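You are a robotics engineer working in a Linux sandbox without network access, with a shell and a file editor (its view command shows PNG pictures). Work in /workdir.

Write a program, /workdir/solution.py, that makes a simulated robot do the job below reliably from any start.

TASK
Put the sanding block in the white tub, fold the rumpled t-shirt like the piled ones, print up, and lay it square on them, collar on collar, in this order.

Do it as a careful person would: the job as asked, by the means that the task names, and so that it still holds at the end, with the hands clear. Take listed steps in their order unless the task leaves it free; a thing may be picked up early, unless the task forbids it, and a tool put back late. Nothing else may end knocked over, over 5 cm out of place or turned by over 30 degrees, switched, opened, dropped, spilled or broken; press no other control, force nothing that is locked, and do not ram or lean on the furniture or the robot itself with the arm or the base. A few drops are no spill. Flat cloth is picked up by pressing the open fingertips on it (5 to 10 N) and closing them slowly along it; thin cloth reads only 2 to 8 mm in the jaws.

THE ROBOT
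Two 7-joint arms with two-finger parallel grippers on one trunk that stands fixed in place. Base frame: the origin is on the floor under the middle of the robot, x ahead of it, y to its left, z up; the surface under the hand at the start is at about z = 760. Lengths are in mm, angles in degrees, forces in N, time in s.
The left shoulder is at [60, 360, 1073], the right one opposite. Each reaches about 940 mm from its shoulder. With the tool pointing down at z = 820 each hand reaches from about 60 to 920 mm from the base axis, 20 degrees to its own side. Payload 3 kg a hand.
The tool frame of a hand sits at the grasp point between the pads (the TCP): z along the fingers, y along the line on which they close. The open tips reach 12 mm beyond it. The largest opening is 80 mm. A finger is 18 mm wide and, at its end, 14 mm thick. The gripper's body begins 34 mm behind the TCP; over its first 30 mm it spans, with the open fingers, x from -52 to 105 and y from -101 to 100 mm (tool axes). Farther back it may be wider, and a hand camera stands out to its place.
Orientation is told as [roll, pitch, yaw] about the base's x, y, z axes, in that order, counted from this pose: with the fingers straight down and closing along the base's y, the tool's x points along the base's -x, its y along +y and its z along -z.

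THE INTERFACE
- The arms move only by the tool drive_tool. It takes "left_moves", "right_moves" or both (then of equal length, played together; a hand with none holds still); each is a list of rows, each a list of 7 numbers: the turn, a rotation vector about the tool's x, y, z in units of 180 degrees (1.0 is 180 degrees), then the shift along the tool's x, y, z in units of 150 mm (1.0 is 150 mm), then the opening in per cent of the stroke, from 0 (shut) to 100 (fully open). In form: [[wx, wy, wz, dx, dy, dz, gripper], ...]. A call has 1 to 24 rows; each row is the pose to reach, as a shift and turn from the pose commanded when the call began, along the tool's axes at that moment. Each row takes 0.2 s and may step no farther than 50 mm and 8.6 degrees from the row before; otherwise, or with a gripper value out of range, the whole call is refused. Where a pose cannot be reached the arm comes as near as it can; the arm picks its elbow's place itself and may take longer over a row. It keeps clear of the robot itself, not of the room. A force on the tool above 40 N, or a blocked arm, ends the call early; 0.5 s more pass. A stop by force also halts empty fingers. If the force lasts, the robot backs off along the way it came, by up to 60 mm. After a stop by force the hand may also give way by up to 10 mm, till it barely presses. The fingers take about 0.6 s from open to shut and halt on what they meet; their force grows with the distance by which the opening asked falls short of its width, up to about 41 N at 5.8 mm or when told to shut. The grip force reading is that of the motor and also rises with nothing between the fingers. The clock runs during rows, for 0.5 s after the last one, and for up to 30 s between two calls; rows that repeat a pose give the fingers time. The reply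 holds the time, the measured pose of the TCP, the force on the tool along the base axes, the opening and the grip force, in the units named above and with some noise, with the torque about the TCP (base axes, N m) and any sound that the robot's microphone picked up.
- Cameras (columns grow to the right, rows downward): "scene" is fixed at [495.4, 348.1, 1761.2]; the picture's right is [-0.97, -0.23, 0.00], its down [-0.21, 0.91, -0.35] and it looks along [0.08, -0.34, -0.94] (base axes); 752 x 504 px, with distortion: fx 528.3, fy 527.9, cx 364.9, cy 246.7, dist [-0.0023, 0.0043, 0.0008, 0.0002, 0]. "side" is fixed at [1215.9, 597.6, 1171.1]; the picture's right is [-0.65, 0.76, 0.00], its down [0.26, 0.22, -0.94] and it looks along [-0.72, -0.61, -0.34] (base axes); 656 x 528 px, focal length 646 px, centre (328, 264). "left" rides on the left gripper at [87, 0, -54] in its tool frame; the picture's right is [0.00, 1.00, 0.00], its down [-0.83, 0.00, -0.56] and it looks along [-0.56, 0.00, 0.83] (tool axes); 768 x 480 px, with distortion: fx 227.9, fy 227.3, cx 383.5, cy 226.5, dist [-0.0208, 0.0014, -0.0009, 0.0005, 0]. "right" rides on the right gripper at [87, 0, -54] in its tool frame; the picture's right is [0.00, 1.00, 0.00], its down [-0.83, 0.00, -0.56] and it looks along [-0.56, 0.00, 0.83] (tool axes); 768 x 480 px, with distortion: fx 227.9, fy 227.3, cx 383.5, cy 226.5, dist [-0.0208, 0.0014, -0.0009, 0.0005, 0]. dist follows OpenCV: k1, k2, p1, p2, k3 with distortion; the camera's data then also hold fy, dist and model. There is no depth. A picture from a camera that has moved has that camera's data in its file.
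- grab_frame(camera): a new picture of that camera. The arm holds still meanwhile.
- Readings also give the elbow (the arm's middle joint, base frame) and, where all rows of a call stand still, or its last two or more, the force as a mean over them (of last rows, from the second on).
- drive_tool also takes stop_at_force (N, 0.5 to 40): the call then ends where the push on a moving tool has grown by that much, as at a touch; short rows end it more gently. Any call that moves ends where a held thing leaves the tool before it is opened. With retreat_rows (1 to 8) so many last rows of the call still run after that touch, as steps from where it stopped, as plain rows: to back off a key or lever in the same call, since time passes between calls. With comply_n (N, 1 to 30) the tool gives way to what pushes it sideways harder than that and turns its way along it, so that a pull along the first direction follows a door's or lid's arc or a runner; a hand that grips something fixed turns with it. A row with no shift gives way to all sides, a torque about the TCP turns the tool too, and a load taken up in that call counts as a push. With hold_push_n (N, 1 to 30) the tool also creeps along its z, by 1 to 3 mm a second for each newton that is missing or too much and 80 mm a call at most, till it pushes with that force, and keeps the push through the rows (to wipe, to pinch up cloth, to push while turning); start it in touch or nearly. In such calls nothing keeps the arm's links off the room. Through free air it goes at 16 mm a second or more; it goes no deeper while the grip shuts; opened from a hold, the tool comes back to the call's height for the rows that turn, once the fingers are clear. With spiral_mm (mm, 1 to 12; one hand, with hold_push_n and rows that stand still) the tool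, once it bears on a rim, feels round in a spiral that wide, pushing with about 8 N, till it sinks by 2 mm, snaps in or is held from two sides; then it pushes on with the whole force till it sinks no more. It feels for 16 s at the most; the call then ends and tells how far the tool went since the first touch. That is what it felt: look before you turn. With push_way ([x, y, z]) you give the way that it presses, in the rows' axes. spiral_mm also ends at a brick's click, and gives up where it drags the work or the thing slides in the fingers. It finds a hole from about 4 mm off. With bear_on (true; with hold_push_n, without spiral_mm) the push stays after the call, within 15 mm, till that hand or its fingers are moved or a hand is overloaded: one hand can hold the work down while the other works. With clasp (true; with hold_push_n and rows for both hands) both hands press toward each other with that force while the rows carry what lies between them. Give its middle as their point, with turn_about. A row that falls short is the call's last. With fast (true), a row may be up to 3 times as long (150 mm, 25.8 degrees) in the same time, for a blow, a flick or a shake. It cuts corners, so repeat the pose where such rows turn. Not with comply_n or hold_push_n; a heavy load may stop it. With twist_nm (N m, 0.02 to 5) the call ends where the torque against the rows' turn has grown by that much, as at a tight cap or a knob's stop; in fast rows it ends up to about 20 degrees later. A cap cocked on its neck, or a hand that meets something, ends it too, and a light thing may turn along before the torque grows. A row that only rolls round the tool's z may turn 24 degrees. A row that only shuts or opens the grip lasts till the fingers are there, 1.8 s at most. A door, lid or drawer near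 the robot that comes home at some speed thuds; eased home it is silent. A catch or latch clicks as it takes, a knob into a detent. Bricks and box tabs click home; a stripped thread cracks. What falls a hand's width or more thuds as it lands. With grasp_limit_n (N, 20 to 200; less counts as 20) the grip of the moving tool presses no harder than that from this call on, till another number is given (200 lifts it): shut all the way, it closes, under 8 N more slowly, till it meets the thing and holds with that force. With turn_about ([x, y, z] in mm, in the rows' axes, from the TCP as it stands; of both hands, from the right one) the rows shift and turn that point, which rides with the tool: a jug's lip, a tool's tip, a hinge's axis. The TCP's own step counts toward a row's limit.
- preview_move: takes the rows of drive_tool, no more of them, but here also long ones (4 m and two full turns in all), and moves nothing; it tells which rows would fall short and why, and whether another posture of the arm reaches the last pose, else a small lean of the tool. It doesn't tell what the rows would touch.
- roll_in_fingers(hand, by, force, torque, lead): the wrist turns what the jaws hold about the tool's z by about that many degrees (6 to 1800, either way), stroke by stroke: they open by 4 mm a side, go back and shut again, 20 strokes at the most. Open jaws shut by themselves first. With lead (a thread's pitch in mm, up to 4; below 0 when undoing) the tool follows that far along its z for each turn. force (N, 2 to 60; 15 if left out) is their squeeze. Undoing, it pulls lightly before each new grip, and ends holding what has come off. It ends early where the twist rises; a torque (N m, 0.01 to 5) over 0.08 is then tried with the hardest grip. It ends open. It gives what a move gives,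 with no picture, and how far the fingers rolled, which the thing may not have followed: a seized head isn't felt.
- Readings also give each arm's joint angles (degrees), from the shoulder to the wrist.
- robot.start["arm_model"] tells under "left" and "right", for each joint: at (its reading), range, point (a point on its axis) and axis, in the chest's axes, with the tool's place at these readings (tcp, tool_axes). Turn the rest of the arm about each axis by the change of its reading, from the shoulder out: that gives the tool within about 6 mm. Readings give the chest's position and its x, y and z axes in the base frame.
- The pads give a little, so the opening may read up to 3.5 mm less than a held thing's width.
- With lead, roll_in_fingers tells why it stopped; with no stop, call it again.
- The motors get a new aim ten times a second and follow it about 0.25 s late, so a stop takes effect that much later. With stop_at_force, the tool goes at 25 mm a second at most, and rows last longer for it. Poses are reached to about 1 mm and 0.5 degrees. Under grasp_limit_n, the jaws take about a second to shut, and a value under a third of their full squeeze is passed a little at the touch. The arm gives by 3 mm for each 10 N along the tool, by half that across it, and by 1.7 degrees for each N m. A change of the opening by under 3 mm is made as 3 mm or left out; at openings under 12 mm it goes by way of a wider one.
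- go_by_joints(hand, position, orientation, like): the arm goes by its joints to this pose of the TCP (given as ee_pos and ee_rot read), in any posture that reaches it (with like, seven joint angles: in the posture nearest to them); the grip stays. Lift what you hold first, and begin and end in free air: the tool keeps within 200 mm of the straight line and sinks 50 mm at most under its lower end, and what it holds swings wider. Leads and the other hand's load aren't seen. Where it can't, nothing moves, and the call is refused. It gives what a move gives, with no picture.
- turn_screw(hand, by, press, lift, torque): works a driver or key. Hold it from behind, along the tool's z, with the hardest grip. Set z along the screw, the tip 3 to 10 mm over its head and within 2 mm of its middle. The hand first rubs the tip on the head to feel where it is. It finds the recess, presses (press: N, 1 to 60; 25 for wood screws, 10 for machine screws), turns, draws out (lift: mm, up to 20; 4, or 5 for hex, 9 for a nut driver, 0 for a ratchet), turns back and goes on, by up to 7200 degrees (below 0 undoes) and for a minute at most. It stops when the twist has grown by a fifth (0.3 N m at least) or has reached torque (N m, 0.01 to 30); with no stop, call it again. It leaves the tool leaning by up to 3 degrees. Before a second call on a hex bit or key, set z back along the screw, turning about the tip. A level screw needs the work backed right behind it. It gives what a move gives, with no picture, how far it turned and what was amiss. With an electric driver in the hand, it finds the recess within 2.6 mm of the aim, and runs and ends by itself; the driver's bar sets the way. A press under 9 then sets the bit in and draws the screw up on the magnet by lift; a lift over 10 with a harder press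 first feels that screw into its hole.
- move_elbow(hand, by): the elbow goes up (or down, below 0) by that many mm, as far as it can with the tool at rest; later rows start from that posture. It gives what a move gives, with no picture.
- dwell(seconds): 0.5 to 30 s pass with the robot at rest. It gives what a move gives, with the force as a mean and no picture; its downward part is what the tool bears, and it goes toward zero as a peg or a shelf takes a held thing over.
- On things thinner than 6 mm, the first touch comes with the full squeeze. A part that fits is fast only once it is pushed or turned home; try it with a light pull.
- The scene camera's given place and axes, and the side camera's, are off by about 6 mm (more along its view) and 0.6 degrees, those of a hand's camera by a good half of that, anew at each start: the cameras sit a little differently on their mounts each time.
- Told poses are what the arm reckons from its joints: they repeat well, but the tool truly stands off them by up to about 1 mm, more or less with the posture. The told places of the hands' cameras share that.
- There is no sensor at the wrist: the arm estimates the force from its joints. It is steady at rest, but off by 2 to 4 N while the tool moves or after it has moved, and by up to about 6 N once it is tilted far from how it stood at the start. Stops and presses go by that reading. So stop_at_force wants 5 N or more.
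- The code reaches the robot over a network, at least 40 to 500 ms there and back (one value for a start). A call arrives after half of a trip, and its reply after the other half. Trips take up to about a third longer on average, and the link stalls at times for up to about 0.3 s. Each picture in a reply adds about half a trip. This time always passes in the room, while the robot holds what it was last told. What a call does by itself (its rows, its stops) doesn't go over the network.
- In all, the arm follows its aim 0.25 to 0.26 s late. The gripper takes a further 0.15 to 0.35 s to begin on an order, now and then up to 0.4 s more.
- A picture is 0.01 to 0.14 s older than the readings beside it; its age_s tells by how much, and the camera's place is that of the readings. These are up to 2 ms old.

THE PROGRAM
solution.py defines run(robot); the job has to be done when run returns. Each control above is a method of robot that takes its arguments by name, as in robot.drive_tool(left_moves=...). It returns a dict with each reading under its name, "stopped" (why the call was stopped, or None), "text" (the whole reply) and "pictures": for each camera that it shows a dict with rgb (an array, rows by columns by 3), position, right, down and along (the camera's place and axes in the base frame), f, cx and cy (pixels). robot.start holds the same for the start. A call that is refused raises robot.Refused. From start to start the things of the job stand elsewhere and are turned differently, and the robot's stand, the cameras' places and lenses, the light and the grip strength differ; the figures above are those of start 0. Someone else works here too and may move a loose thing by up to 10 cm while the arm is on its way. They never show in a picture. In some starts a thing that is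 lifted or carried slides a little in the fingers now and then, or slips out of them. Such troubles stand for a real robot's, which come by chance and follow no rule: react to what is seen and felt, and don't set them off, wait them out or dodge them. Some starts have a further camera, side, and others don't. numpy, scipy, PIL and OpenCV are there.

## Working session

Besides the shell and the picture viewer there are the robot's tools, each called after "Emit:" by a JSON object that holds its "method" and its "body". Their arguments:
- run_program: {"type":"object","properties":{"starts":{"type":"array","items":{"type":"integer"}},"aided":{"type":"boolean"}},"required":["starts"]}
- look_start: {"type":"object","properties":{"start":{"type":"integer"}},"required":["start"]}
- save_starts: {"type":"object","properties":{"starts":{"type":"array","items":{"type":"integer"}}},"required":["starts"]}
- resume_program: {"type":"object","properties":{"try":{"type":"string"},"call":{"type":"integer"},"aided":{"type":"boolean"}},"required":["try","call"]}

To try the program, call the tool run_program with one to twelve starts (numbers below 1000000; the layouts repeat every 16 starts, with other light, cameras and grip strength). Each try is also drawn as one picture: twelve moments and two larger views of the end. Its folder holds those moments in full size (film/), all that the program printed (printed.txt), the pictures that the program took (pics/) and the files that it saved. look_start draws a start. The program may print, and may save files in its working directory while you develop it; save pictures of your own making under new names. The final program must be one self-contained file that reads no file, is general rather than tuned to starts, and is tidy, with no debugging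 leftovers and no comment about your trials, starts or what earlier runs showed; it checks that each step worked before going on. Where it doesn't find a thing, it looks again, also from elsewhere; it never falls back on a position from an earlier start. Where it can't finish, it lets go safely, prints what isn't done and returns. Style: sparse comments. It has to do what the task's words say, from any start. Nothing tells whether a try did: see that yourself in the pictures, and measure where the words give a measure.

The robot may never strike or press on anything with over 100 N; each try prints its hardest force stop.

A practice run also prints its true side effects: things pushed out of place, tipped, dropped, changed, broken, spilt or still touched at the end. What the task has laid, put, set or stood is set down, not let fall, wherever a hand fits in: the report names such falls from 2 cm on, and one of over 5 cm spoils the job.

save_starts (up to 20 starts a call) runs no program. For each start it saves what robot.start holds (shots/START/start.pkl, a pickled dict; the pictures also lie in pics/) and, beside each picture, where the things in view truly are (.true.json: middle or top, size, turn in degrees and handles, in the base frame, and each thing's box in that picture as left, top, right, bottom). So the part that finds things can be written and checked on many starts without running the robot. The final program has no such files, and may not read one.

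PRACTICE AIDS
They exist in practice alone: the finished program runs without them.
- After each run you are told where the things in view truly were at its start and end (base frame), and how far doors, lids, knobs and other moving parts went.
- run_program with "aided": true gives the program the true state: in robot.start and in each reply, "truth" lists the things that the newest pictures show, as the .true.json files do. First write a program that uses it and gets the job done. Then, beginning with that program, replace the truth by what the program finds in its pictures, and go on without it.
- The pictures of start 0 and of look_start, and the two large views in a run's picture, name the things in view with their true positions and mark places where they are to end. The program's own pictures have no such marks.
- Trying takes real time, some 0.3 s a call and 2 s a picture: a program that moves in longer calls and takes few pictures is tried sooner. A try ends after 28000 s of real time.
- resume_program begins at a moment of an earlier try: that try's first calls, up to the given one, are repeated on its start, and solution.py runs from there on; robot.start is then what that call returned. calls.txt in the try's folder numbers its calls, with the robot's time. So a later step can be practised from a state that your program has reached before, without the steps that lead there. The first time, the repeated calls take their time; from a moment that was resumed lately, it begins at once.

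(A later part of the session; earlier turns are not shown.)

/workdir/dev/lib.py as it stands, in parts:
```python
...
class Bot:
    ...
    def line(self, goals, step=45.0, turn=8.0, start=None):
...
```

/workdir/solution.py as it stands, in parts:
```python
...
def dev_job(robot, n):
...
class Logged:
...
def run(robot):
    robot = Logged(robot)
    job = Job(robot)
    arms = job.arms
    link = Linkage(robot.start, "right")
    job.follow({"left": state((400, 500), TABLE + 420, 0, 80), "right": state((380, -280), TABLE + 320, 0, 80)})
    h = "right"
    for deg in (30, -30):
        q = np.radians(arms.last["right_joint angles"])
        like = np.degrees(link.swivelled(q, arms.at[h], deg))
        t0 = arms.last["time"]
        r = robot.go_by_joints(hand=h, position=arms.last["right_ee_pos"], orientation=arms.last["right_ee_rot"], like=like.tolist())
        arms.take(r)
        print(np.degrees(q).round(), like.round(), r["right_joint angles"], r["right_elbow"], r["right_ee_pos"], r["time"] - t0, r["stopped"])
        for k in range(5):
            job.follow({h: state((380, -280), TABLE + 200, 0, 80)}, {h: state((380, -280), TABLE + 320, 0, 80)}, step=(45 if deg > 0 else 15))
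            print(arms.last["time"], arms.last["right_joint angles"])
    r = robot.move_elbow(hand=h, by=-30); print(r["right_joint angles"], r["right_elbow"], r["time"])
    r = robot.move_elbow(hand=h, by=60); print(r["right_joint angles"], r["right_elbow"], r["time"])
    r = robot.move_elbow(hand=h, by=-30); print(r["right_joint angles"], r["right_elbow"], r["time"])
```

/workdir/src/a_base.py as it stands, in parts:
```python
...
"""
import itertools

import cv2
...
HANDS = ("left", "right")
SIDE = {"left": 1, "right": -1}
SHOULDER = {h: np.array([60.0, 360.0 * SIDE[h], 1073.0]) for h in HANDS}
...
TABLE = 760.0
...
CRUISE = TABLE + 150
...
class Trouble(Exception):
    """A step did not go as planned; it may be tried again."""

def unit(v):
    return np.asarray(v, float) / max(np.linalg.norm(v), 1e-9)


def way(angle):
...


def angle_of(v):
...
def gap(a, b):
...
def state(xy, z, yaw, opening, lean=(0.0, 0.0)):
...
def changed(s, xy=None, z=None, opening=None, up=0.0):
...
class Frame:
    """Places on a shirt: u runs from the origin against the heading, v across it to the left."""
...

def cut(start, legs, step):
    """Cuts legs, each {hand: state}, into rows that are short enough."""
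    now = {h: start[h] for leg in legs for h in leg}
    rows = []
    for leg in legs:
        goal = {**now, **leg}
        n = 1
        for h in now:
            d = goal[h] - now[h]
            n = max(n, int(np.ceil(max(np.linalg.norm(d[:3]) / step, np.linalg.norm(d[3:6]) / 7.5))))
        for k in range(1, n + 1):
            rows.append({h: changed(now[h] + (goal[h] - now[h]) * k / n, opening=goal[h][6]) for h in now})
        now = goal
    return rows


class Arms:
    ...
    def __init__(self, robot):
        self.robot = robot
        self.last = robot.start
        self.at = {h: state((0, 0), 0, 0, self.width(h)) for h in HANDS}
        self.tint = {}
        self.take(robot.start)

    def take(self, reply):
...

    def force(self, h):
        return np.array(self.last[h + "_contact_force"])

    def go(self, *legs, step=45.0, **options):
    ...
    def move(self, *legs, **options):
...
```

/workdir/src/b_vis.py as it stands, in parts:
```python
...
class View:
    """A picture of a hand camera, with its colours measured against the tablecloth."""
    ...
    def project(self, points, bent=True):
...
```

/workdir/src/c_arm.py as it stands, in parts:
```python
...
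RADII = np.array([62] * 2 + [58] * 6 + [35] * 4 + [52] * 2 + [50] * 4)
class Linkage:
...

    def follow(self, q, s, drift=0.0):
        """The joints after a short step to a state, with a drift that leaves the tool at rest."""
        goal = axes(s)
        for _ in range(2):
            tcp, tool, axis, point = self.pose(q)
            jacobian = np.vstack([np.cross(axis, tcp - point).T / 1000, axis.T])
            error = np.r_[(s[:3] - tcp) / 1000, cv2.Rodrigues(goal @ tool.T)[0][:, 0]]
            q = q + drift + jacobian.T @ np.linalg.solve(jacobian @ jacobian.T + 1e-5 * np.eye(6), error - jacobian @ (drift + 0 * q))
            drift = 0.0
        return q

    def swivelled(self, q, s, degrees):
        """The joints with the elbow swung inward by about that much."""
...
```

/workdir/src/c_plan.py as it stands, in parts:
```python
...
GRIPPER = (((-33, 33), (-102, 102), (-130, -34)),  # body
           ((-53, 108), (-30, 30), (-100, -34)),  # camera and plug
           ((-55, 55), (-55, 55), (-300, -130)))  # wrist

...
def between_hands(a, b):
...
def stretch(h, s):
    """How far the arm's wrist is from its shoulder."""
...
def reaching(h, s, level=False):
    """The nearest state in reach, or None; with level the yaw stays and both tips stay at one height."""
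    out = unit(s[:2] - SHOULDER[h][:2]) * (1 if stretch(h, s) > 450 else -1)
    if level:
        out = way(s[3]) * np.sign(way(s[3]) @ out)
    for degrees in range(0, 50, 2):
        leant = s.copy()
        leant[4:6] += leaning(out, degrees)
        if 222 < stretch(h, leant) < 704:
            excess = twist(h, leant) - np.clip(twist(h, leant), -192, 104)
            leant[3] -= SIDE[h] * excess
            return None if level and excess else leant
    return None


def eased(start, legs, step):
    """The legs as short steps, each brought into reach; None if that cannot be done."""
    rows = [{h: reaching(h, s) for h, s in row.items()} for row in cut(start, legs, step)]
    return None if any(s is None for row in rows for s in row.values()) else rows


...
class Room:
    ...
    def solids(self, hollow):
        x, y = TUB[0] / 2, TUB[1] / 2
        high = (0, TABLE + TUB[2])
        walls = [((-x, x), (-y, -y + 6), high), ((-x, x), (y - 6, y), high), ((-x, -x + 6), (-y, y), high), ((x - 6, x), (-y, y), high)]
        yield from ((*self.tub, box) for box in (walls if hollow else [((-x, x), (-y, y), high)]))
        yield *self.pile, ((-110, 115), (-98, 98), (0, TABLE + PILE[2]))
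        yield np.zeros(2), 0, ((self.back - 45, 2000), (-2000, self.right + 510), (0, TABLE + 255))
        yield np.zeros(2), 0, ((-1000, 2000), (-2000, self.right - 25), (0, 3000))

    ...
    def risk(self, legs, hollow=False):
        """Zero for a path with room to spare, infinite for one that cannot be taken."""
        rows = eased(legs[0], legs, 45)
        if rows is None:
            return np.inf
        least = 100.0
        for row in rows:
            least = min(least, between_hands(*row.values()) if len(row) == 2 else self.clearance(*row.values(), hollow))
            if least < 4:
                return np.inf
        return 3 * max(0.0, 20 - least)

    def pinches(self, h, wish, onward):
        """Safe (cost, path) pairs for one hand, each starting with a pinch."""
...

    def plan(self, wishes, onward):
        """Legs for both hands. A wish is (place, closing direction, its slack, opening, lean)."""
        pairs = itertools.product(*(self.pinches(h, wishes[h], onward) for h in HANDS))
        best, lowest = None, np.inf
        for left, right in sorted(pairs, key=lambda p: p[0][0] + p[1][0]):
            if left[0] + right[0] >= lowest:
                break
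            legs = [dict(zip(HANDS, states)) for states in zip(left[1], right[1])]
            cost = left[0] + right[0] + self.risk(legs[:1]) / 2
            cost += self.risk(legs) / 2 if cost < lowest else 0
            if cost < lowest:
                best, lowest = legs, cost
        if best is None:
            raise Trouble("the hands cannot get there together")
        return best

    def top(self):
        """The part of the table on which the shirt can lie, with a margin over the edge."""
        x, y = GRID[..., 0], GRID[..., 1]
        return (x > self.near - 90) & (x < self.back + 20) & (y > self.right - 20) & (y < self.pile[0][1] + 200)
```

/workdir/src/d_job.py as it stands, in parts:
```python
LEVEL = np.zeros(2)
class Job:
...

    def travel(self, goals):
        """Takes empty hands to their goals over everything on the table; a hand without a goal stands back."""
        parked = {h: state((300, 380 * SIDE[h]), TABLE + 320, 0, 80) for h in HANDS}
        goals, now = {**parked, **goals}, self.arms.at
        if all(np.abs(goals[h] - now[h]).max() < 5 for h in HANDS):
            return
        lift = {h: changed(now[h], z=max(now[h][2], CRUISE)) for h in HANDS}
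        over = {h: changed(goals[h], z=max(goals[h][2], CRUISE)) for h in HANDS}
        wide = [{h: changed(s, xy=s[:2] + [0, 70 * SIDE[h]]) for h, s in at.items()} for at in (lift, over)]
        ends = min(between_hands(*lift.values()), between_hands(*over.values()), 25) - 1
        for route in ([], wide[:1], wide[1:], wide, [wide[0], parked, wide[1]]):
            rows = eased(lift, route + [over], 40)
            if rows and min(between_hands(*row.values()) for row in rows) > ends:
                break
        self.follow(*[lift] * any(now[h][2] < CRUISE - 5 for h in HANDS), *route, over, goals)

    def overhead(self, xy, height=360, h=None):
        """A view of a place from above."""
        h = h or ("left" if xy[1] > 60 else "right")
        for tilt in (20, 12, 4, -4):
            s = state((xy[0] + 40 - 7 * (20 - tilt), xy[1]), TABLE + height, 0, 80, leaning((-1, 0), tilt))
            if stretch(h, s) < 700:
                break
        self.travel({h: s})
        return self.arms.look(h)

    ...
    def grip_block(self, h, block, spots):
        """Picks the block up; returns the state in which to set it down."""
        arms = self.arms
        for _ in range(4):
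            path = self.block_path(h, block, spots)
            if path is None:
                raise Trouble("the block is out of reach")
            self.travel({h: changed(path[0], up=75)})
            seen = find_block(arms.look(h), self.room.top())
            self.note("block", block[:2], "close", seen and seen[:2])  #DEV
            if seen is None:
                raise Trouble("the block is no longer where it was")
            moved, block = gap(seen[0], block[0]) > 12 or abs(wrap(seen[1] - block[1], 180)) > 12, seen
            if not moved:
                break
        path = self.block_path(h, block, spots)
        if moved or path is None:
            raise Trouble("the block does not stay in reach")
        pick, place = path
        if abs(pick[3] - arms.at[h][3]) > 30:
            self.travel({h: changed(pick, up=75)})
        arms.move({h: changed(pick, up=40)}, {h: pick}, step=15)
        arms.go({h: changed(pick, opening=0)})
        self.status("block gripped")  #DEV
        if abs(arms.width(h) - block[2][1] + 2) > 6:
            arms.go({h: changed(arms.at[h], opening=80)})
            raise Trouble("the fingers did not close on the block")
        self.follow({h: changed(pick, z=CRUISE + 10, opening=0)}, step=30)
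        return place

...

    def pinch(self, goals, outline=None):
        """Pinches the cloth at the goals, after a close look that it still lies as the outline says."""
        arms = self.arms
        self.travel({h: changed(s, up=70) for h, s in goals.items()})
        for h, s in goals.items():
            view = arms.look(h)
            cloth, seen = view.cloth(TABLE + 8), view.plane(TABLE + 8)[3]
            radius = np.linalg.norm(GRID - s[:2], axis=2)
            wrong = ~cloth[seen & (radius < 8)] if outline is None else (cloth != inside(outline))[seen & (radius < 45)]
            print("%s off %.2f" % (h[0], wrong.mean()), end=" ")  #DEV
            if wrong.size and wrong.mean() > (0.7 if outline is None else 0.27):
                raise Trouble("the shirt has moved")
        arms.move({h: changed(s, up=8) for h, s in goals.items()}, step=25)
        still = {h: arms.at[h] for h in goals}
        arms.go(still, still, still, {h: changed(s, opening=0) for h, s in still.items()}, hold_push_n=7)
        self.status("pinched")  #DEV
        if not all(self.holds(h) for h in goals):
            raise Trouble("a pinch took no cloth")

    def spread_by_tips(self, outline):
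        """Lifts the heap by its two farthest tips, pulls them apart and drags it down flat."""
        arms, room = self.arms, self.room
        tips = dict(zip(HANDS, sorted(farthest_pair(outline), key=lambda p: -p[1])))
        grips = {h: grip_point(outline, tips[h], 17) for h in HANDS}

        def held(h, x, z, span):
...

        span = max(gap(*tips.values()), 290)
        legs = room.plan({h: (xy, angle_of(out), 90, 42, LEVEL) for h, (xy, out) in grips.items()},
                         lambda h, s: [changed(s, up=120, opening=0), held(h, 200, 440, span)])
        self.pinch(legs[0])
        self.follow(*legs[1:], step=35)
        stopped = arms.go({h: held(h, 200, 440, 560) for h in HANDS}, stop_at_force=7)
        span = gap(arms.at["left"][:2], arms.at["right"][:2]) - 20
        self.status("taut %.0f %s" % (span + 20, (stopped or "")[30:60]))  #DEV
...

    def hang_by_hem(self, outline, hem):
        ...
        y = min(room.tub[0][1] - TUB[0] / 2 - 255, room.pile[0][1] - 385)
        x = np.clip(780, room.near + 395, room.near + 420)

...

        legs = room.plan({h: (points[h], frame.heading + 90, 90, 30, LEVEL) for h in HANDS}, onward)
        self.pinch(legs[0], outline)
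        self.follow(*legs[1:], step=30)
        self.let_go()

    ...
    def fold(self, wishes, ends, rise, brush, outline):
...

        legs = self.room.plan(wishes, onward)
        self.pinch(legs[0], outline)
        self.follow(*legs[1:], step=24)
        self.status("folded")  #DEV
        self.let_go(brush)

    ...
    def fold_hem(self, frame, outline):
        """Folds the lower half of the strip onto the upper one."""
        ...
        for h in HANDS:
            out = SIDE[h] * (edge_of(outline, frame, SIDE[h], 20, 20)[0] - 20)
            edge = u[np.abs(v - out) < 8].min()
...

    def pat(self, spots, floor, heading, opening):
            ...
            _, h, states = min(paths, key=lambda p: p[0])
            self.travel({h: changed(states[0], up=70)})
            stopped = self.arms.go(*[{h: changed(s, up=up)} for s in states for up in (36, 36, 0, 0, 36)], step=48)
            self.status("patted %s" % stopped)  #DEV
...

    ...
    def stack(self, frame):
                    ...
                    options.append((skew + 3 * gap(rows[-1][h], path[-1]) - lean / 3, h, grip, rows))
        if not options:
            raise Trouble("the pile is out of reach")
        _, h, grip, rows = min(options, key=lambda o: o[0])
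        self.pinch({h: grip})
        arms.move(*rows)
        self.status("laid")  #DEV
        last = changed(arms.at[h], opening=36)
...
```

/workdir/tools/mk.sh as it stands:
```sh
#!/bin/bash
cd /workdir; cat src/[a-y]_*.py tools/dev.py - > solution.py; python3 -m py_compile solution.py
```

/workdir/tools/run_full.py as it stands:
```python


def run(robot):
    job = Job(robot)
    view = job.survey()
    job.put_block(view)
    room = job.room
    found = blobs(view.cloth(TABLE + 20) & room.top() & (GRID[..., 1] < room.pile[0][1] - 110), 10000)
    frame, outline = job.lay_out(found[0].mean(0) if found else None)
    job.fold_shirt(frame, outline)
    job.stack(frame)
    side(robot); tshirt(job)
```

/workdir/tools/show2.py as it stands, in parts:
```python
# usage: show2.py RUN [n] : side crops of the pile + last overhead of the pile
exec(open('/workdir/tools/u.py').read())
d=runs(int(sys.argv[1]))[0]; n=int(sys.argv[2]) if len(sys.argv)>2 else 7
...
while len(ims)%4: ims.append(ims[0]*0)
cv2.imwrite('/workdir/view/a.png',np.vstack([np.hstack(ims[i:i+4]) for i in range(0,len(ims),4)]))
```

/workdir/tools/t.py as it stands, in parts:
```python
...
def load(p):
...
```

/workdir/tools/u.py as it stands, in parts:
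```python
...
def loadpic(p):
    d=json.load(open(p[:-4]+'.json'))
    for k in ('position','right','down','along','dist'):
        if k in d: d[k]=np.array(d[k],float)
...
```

```bash
cd /workdir; ls runs/030_start0/pics/*.png | tr '\n' ' ' | sed 's#runs/030_start0/pics/##g'; cat > /tmp/a.py <<'EOF'
exec(open('/workdir/tools/u.py').read())
fs=sorted(glob.glob('runs/030_start0/pics/*right.png'))
ims=[]
def wall(pic,x,ys=(-520,-60),zs=(750,1030),s=1.3):
    v=View.__new__(View); v.picture=pic; v.eye=pic['position']
    Y,Z=np.meshgrid(np.arange(ys[1],ys[0],-1/s),np.arange(zs[1],zs[0],-1/s))
    uv=v.project(np.dstack([np.full(Y.shape,x),Y,Z])).astype(np.float32)
    im=cv2.remap(pic['rgb'][...,::-1].copy(),uv[...,0],uv[...,1],cv2.INTER_CUBIC)
    for y in range(-500,-60,50): cv2.putText(im,str(y),(int((ys[1]-y)*s)-12,12),0,.35,(0,0,255),1); cv2.line(im,(int((ys[1]-y)*s),14),(int((ys[1]-y)*s),24),(0,0,255))
    for z in range(800,1030,50): cv2.putText(im,'-'+str(z),(0,int((zs[1]-z)*s)+3),0,.35,(0,0,255),1)
    return im
sel=[f for f in fs if loadpic(f)['position'][2]<1000 and loadpic(f)['position'][0]<560]
print([(os.path.basename(f),loadpic(f)['position'].round()) for f in sel])
ims=[wall(loadpic(f),860) for f in sel[:4]]
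while len(ims)<4: ims.append(ims[0]*0)
cv2.imwrite('view/a.png',np.vstack([np.hstack(ims[:2]),np.hstack(ims[2:])]))
EOF
python3 /tmp/a.py
```

```text
000_left.png 000_right.png 000_scene.png 000_side.png 002_left.png 003_right.png 006_right.png 018_right.png 020_left.png 027_left.png 035_left.png 037_right.png 041_left.png 042_right.png 057_right.png 060_left.png 061_right.png 074_right.png 076_left.png 077_right.png 086_right.png 089_left.png 090_right.png 099_right.png [('018_right.png', array([ 398., -109.,  964.])), ('090_right.png', array([348.,  14., 896.]))]
```

View /workdir/runs/030_start0/film.png

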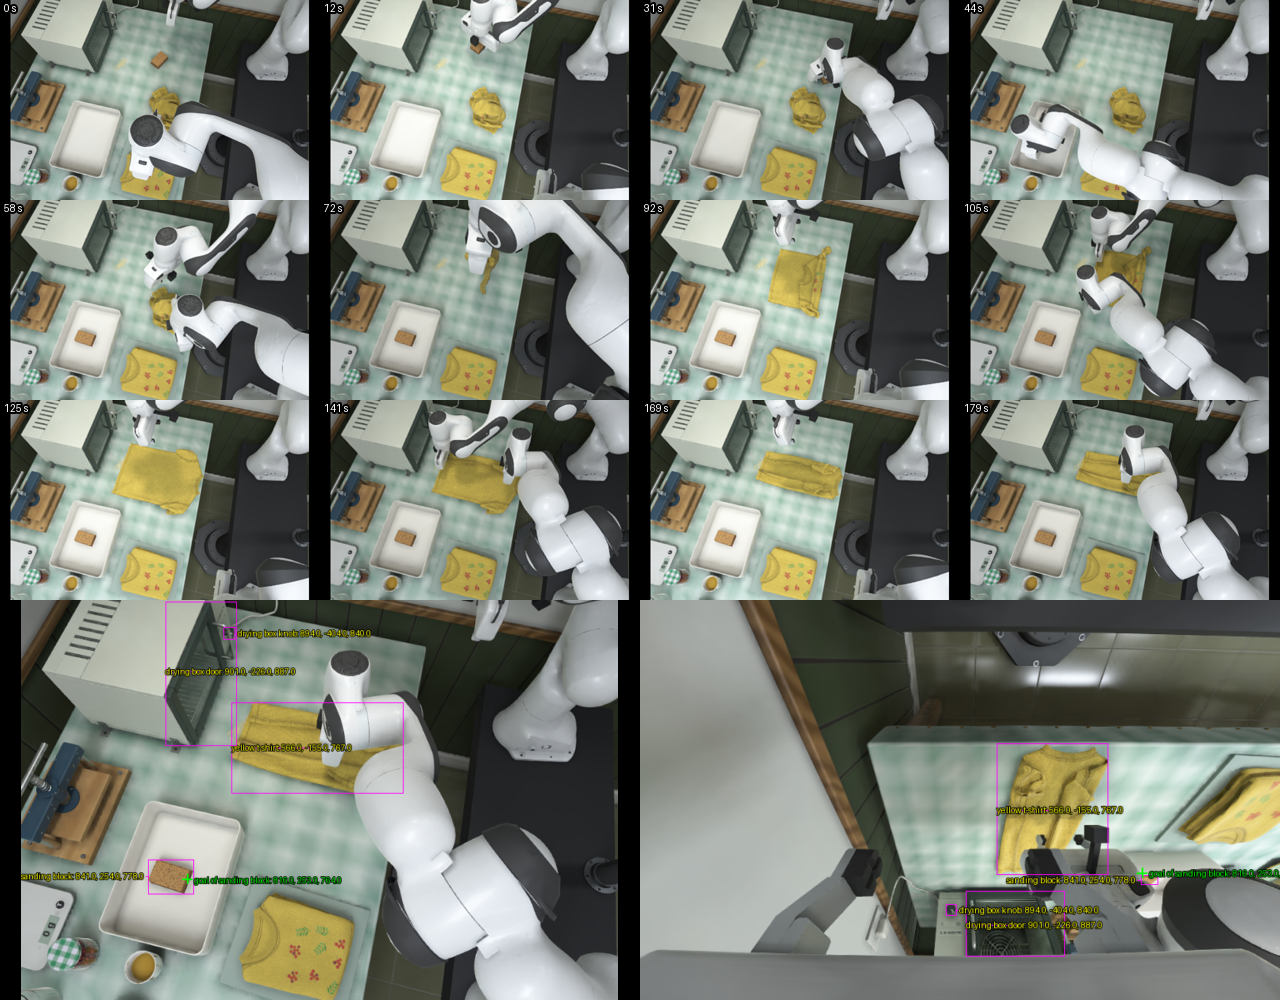

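```bash
cd /workdir; python3 - <<'EOF'
import cv2, numpy as np
a=cv2.imread('view/a.png'); a=a[:a.shape[0]//2]
b=cv2.imread('runs/030_start0/pics/000_side.png'); c=cv2.imread('shots/15/pics/000_scene.png')
c=cv2.resize(c[330:504,0:300],None,fx=2,fy=2,interpolation=cv2.INTER_CUBIC)
b=b[100:448,0:596]
cv2.imwrite('view/b.png',np.vstack([a,np.pad(np.hstack([b,c]),((0,0),(0,a.shape[1]-1196),(0,0)))]))
EOF
```

```text
(no output)
```

View /workdir/view/b.png

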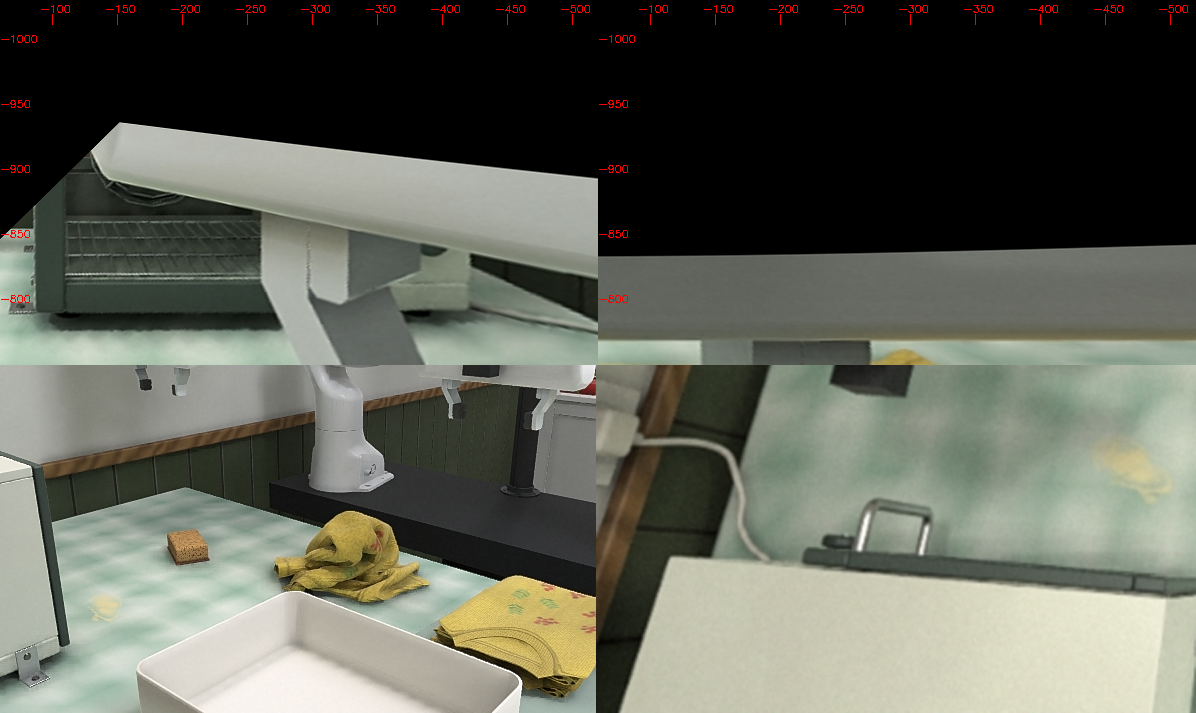

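```bash
cd /workdir; python3 - <<'EOF'
import re
def sub(f,a,b,n=1):
    s=open(f).read(); assert a in s,(f,a); open(f,'w').write(s.replace(a,b,n))
sub('src/a_base.py','import itertools\n','import heapq\nimport itertools\n')
sub('src/c_arm.py','''            q = q + drift + jacobian.T @ np.linalg.solve(jacobian @ jacobian.T + 1e-5 * np.eye(6), error - jacobian @ (drift + 0 * q))
            drift = 0.0
''','''            q = q + drift + jacobian.T @ np.linalg.solve(jacobian @ jacobian.T + 1e-5 * np.eye(6), error - jacobian @ drift)
            drift = 0 * drift
''')
sub('src/c_arm.py','drift=0.0):','drift=np.zeros(7)):')
sub('src/a_base.py','''        self.tint = {}
''','''        self.tint = {}
        self.linkage = {h: Linkage(robot.start, h) for h in HANDS}
''')
sub('src/a_base.py','''    def force(self, h):
        return np.array(self.last[h + "_contact_force"])
''','''    def joints(self, h):
        return np.radians(self.last[h + "_joint angles"])

    def swivel(self, h, joints):
        """Swings an elbow to the posture given, with the hand in place."""
        self.take(self.robot.go_by_joints(hand=h, position=self.last[h + "_ee_pos"], orientation=self.last[h + "_ee_rot"],
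                                          like=np.degrees(joints).tolist()))
''')
sub('src/c_plan.py','222 < stretch(h, leant) < 704','222 < stretch(h, leant) < 709')
sub('src/c_plan.py','''        yield np.zeros(2), 0, ((self.back - 45, 2000), (-2000, self.right + 510), (0, TABLE + 255))
''','''        yield np.zeros(2), 0, ((self.back - 12, 2000), (-2000, self.right + 510), (0, TABLE + 255))  # drying box
        yield np.zeros(2), 0, ((self.back - 48, 2000), (self.right + 140, self.right + 275), (0, TABLE + 200))  # its handle
''')
s=open('src/c_plan.py').read()
a=s.index('    def plan(self'); b=s.index('    def top(self')
s=s[:a]+'''    def plans(self, wishes, onward):
        """Legs for both hands, best first. A wish is (place, closing direction, its slack, opening, lean)."""
        pairs = itertools.product(*(self.pinches(h, wishes[h], onward) for h in HANDS))
        queue = sorted((left[0] + right[0], k, False, [dict(zip(HANDS, both)) for both in zip(left[1], right[1])])
                       for k, (left, right) in enumerate(pairs))
        while queue:
            cost, k, checked, legs = heapq.heappop(queue)
            if checked:
                yield legs
            elif (cost := cost + self.risk(legs[:1]) / 2 + self.risk(legs) / 2) < np.inf:
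                heapq.heappush(queue, (cost, k, True, legs))

    def margins(self, arms, joints, rows):
        """For each row, how far the arms stay from each other and from the wall."""
        at, joints, found = dict(arms.at), dict(joints), []
        balls = {h: arms.linkage[h].balls(joints[h]) for h in HANDS}
        for row in rows:
            for h, s in row.items():
                at[h], joints[h] = s, arms.linkage[h].follow(joints[h], s)
                balls[h] = arms.linkage[h].balls(joints[h])
            apart = np.linalg.norm(balls["left"][:, None] - balls["right"], axis=2) - RADII - RADII[:, None]
            wall = (balls["right"][:, 1] - RADII).min() - (self.right - 26)
            found.append(min(apart.min() + 16, wall - 4, between_hands(at["left"], at["right"])))
        return np.array(found)

'''+s[b:]
open('src/c_plan.py','w').write(s)

s=open('src/d_job.py').read()
a=s.index('    def travel(self'); b=s.index('    def overhead(self')
s=s[:a]+'''    def routes(self, goals):
        """Ways for empty hands to their goals, over everything on the table; a hand without a goal stands back."""
        def raised(at):
            farther = max(HANDS, key=lambda h: at[h][0])
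            extra = {h: 80 * (h == farther and abs(at["left"][0] - at["right"][0]) > 150) for h in HANDS}
            return {h: changed(s, z=max(s[2], CRUISE + extra[h])) for h, s in at.items()}

        def wide(at):
            return {h: changed(s, xy=s[:2] + [0, 70 * SIDE[h]]) for h, s in at.items()}

        home = {h: state((320, 360 * SIDE[h]), TABLE + 340, 0, 80) for h in HANDS}
        aside = {**home, "left": state((260, 680), TABLE + 340, 0, 80)}
        apart = {h: state((460, 260 * SIDE[h]), TABLE + 260, 0, 80) for h in HANDS}
        lift = raised(self.arms.at)
        for parked in (home,) if "left" in goals else (home, aside):
            end = {**parked, **goals}
            over = raised(end)
            for detour in ([], [wide(lift)], [wide(over)], [wide(lift), wide(over)], [wide(lift), apart, wide(over)]):
                yield [lift, *detour, over, end]

    def travel(self, goals, onward=()):
        """Goes to the goals with the right elbow set so that the legs which follow have room too."""
        arms, options = self.arms, []
        joints = {h: arms.joints(h) for h in HANDS}
        for legs, degrees in itertools.product(self.routes(goals), (0, 20, -20, 40, 60)):
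            rows = eased(arms.at, [*legs, *onward], 45)
            if rows:
                swung = arms.linkage["right"].swivelled(joints["right"], arms.at["right"], degrees)
                margins = self.room.margins(arms, {**joints, "right": swung}, rows)
                tight = np.maximum(15 - margins, 0)
                options.append(((tight ** 2).sum() / 10 + len(rows) + abs(degrees) / 4, margins, legs, degrees))
                if margins.min() > 15:
                    break
        best = min(options, key=lambda o: o[0], default=None)
        if best: print("{m%.0f s%d n%d/%d}" % (best[1].min(), best[3], len(best[2]), len(options)), end=" ") if best[3] or best[1].min() < 15 else 0  #DEV
        if best is None or best[1][2:].min() < 0:
            raise Blocked("the arms have no room for that move")
        _, _, legs, degrees = best
        if degrees:
            self.follow(legs.pop(0))
            arms.swivel("right", arms.linkage["right"].swivelled(arms.joints("right"), arms.at["right"], degrees))
        self.follow(*legs)

'''+s[b:]
open('src/d_job.py','w').write(s)
sub('src/a_base.py','''def unit(v):''','''class Blocked(Trouble):
    """A move was not begun because there is no room for it."""


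def unit(v):''')
sub('src/a_base.py','''        n = 1
        for h in now:''','''        n = int(any(gap(goal[h], now[h]) > 0.5 for h in now) or repeat)
        for h in now:''')
sub('src/a_base.py','def cut(start, legs, step):','def cut(start, legs, step, repeat=True):')
EOF
grep -n "def cut" -A16 src/a_base.py
```

```text
107:def cut(start, legs, step, repeat=True):
108-    """Cuts legs, each {hand: state}, into rows that are short enough."""
109-    now = {h: start[h] for leg in legs for h in leg}
110-    rows = []
111-    for leg in legs:
112-        goal = {**now, **leg}
113-        n = int(any(gap(goal[h], now[h]) > 0.5 for h in now) or repeat)
114-        for h in now:
115-            d = goal[h] - now[h]
116-            n = max(n, int(np.ceil(max(np.linalg.norm(d[:3]) / step, np.linalg.norm(d[3:6]) / 7.5))))
117-        for k in range(1, n + 1):
118-            rows.append({h: changed(now[h] + (goal[h] - now[h]) * k / n, opening=goal[h][6]) for h in now})
119-        now = goal
120-    return rows
121-
122-
123-class Arms:
```

```bash
cd /workdir; cat > tools/ed.py <<'EOF'
def sub(f,a,b,n=1):
    s=open(f).read(); assert a in s,(f,a); open(f,'w').write(s.replace(a,b,n))
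def between(f,a,b,new):
    s=open(f).read(); i=s.index(a); j=s.index(b,i+1) if b else len(s); open(f,'w').write(s[:i]+new+s[j:])
A,B,C,D='src/a_base.py','src/b_vis.py','src/c_plan.py','src/d_job.py'
EOF
python3 - <<'EOF'
exec(open('tools/ed.py').read())
sub(A,'n = int(any(gap(goal[h], now[h]) > 0.5 for h in now) or repeat)','n = int(repeat or any(gap(goal[h], now[h]) > 2 for h in now))')
sub(C,'for row in cut(start, legs, step)]','for row in cut(start, legs, step, repeat=False)]')
sub(C,'''        least = 100.0
        for row in rows:''','''        least = 100.0
        for row in [legs[0], *rows]:''')
sub(D,'''            if rows:
                swung''','''            if rows is not None:
                swung''')
sub(D,'{**joints, "right": swung}, rows)','{**joints, "right": swung}, [arms.at, *rows])')
sub(D,'best[1][2:].min() < 0:','best[1].min() < min(best[1][0] - 2, 0):')
sub(D,'''    def pinch(self, goals, outline=None):
        """Pinches the cloth at the goals, after a close look that it still lies as the outline says."""
        arms = self.arms
        self.travel({h: changed(s, up=70) for h, s in goals.items()})
''','''    def approach(self, plans):
        """Hovers over the start of the first plan that the arms have room for, and returns its legs."""
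        for legs in itertools.islice(plans, 8):
            try:
                self.travel({h: changed(s, up=70) for h, s in legs[0].items()}, legs)
                return legs
            except Blocked:
                pass
        raise Blocked("the hands cannot get there")

    def pinch(self, plans, outline=None):
        """Pinches the cloth after a close look that it still lies as the outline says; returns the legs to follow."""
        arms = self.arms
        goals, *legs = self.approach(plans)
''')
sub(D,'''            raise Trouble("a pinch took no cloth")
''','''            raise Trouble("a pinch took no cloth")
        return legs
''')
sub(D,'''        legs = room.plan({h: (xy, angle_of(out), 90, 42, LEVEL) for h, (xy, out) in grips.items()},
                         lambda h, s: [changed(s, up=120, opening=0), held(h, 200, 440, span)])
        self.pinch(legs[0])
        self.follow(*legs[1:], step=35)
''','''        plans = room.plans({h: (xy, angle_of(out), 90, 42, LEVEL) for h, (xy, out) in grips.items()},
                           lambda h, s: [changed(s, up=120, opening=0), held(h, 200, 440, span)])
        self.follow(*self.pinch(plans), step=35)
''')
sub(D,'''        legs = room.plan({h: (points[h], frame.heading + 90, 90, 30, LEVEL) for h in HANDS}, onward)
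        self.pinch(legs[0], outline)
        self.follow(*legs[1:], step=30)
''','''        plans = room.plans({h: (points[h], frame.heading + 90, 90, 30, LEVEL) for h in HANDS}, onward)
        self.follow(*self.pinch(plans, outline), step=30)
''')
sub(D,'''        legs = self.room.plan(wishes, onward)
        self.pinch(legs[0], outline)
        self.follow(*legs[1:], step=24)
''','''        self.follow(*self.pinch(self.room.plans(wishes, onward), outline), step=24)
''')
sub(D,'np.clip(780, room.near + 395','np.clip(765, room.near + 395')
sub(D,'''        if not options:
            raise Trouble("the pile is out of reach")
        _, h, grip, rows = min(options, key=lambda o: o[0])
        self.pinch({h: grip})
        arms.move(*rows)
''','''        rows = self.pinch([{h: grip}, *rows] for _, h, grip, rows in sorted(options, key=lambda o: o[0]))
        (h,) = rows[0]
        arms.move(*rows)
''')
sub(D,'''            self.travel({h: changed(path[0], up=75)})
''','''            self.travel({h: changed(path[0], up=75)}, [{h: changed(s, z=CRUISE)} for s in path])
''')
sub(D,'''            self.travel({h: changed(states[0], up=70)})
''','''            self.travel({h: changed(states[0], up=70)}, [{h: s} for s in states])
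''')
sub('tools/run_full.py','    job = Job(robot)','    robot = Logged(robot)\n    job = Job(robot)')
EOF
cat > /tmp/a.py <<'EOF'
exec(open('solution.py').read())
import pickle,time
np.set_printoptions(suppress=True,linewidth=200)
class Fake:
    def __init__(s,n):
        s.start=pickle.load(open(f'shots/{n}/start.pkl','rb')); s.Refused=ValueError
for n,hem in ((0,(775,-156)),(0,(790,-156)),(13,(812,-100)),(9,(750,-207)),(2,(630,-105)),(5,(637,-200))):
  for e in ((78,106),(92,92),(104,104)):
    job=dev_job(Fake(n),n); f=Frame(np.array(hem,float),0)
    o=np.array([f.at(u,v) for u in range(0,431,2) for v in (e[0],-e[1])]+[f.at(u,v) for v in range(-e[1],e[0]) for u in (0,430)])
    def pinch(plans,outline=None):
        t=time.time(); legs=next(iter(plans),None)
        print(n,hem,e,legs and [s.round().tolist() for s in legs[0].values()],legs and round(between_hands(*legs[0].values())),round(time.time()-t,1)); raise Trouble
    job.pinch=pinch
    try: job.fold_hem(f,o)
    except Trouble: pass
EOF
tools/mk.sh < tools/run_full.py; python3 /tmp/a.py
```

```text
0 (775, -156) (78, 106) [[763.0, -98.0, 772.0, -45.0, -14.0, -10.0, 36.0], [763.0, -242.0, 772.0, 105.0, -12.0, 1.0, 36.0]] 13 0.4
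0 (775, -156) (92, 92) [[763.0, -84.0, 772.0, -60.0, -17.0, -6.0, 36.0], [763.0, -228.0, 772.0, 90.0, 0.0, 4.0, 36.0]] 43 0.5
0 (775, -156) (104, 104) [[763.0, -72.0, 772.0, -45.0, -11.0, -7.0, 36.0], [763.0, -240.0, 772.0, 105.0, -12.0, 1.0, 36.0]] 29 0.4
0 (790, -156) (78, 106) None None 0.1
0 (790, -156) (92, 92) None None 0.1
0 (790, -156) (104, 104) None None 0.2
13 (812, -100) (78, 106) [[800.0, -42.0, 772.0, -45.0, -16.0, -12.0, 36.0], [800.0, -186.0, 772.0, 105.0, 0.0, 4.0, 36.0]] 24 0.4
13 (812, -100) (92, 92) [[800.0, -28.0, 772.0, -45.0, -14.0, -10.0, 36.0], [800.0, -172.0, 772.0, 105.0, 0.0, 4.0, 36.0]] 22 0.4
13 (812, -100) (104, 104) [[800.0, -16.0, 772.0, -45.0, -13.0, -9.0, 36.0], [800.0, -184.0, 772.0, 90.0, 0.0, 4.0, 36.0]] 40 0.3
9 (750, -207) (78, 106) None None 0.1
9 (750, -207) (92, 92) None None 0.2
9 (750, -207) (104, 104) None None 0.2
2 (630, -105) (78, 106) None None 1.1
2 (630, -105) (92, 92) None None 1.2
2 (630, -105) (104, 104) [[618.0, -21.0, 772.0, -75.0, -12.0, 1.0, 36.0], [618.0, -189.0, 772.0, 105.0, -12.0, 1.0, 36.0]] 49 0.7
5 (637, -200) (78, 106) [[625.0, -142.0, 772.0, -60.0, -10.0, -2.0, 36.0], [625.0, -286.0, 772.0, 105.0, -12.0, 1.0, 36.0]] 12 0.7
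5 (637, -200) (92, 92) [[625.0, -128.0, 772.0, -60.0, -10.0, -2.0, 36.0], [625.0, -272.0, 772.0, 105.0, -12.0, 1.0, 36.0]] 12 0.8
5 (637, -200) (104, 104) [[625.0, -116.0, 772.0, -60.0, -10.0, -2.0, 36.0], [625.0, -284.0, 772.0, 105.0, -12.0, 1.0, 36.0]] 35 0.5
```

```bash
cd /workdir; python3 - <<'EOF'
exec(open('tools/ed.py').read())
sub(C,'''           ((-53, 108), (-30, 30), (-100, -34)),  # camera and plug
''','''           ((-53, 108), (-30, 30), (-100, -42)),  # camera and plug
''')
sub(C,'''    out = unit(s[:2] - SHOULDER[h][:2]) * (1 if stretch(h, s) > 450 else -1)
''','''    out = unit(s[:2] - SHOULDER[h][:2]) if stretch(h, s) > 450 else way(180)
''')
sub(D,'np.clip(765, room.near + 395, room.near + 420)','np.clip(750, room.near + 385, room.near + 408)')
sub(D,'20, 20)[0] - 20)','20, 20)[0] - 18)')
EOF
sed -i 's/(9,(750,-207))/(9,(735,-207))/' /tmp/a.py; tools/mk.sh < tools/run_full.py; python3 /tmp/a.py
```

```text
0 (775, -156) (78, 106) [[763.0, -96.0, 772.0, -45.0, -14.0, -10.0, 36.0], [763.0, -244.0, 772.0, 105.0, -12.0, 1.0, 36.0]] 17 0.4
0 (775, -156) (92, 92) [[763.0, -82.0, 772.0, -60.0, -17.0, -6.0, 36.0], [763.0, -230.0, 772.0, 90.0, 0.0, 4.0, 36.0]] 48 0.4
0 (775, -156) (104, 104) [[763.0, -70.0, 772.0, -60.0, -16.0, -5.0, 36.0], [763.0, -242.0, 772.0, 90.0, 0.0, 4.0, 36.0]] 68 0.3
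0 (790, -156) (78, 106) None None 0.2
0 (790, -156) (92, 92) None None 0.3
0 (790, -156) (104, 104) [[778.0, -70.0, 772.0, -60.0, -21.0, -8.0, 36.0], [778.0, -242.0, 772.0, -45.0, -8.0, -4.0, 36.0]] 11 0.3
13 (812, -100) (78, 106) [[800.0, -40.0, 772.0, -45.0, -16.0, -12.0, 36.0], [800.0, -188.0, 772.0, 105.0, 0.0, 4.0, 36.0]] 27 0.4
13 (812, -100) (92, 92) [[800.0, -26.0, 772.0, -45.0, -14.0, -10.0, 36.0], [800.0, -174.0, 772.0, 105.0, 0.0, 4.0, 36.0]] 25 0.4
13 (812, -100) (104, 104) [[800.0, -14.0, 772.0, -45.0, -13.0, -9.0, 36.0], [800.0, -186.0, 772.0, 90.0, 0.0, 4.0, 36.0]] 43 0.3
9 (735, -207) (78, 106) [[723.0, -147.0, 772.0, -45.0, -13.0, -9.0, 36.0], [723.0, -295.0, 772.0, 105.0, -12.0, 1.0, 36.0]] 14 0.6
9 (735, -207) (92, 92) [[723.0, -133.0, 772.0, -60.0, -16.0, -5.0, 36.0], [723.0, -281.0, 772.0, 105.0, -12.0, 1.0, 36.0]] 31 0.8
9 (735, -207) (104, 104) [[723.0, -121.0, 772.0, -60.0, -12.0, -3.0, 36.0], [723.0, -293.0, 772.0, -45.0, -8.0, -4.0, 36.0]] 6 0.5
2 (630, -105) (78, 106) [[618.0, -45.0, 772.0, -90.0, -0.0, 4.0, 36.0], [618.0, -193.0, 772.0, 90.0, 0.0, 4.0, 36.0]] 38 0.5
2 (630, -105) (92, 92) [[618.0, -31.0, 772.0, -90.0, -0.0, 4.0, 36.0], [618.0, -179.0, 772.0, 90.0, 0.0, 4.0, 36.0]] 38 0.3
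2 (630, -105) (104, 104) [[618.0, -19.0, 772.0, -90.0, -0.0, 4.0, 36.0], [618.0, -191.0, 772.0, -45.0, -0.0, 4.0, 36.0]] 22 0.4
5 (637, -200) (78, 106) [[625.0, -140.0, 772.0, -60.0, -10.0, -2.0, 36.0], [625.0, -288.0, 772.0, 105.0, -12.0, 1.0, 36.0]] 16 0.7
5 (637, -200) (92, 92) [[625.0, -126.0, 772.0, -60.0, -10.0, -2.0, 36.0], [625.0, -274.0, 772.0, 105.0, -12.0, 1.0, 36.0]] 16 0.6
5 (637, -200) (104, 104) [[625.0, -114.0, 772.0, -60.0, -10.0, -2.0, 36.0], [625.0, -286.0, 772.0, -45.0, -8.0, -4.0, 36.0]] 5 0.3
```

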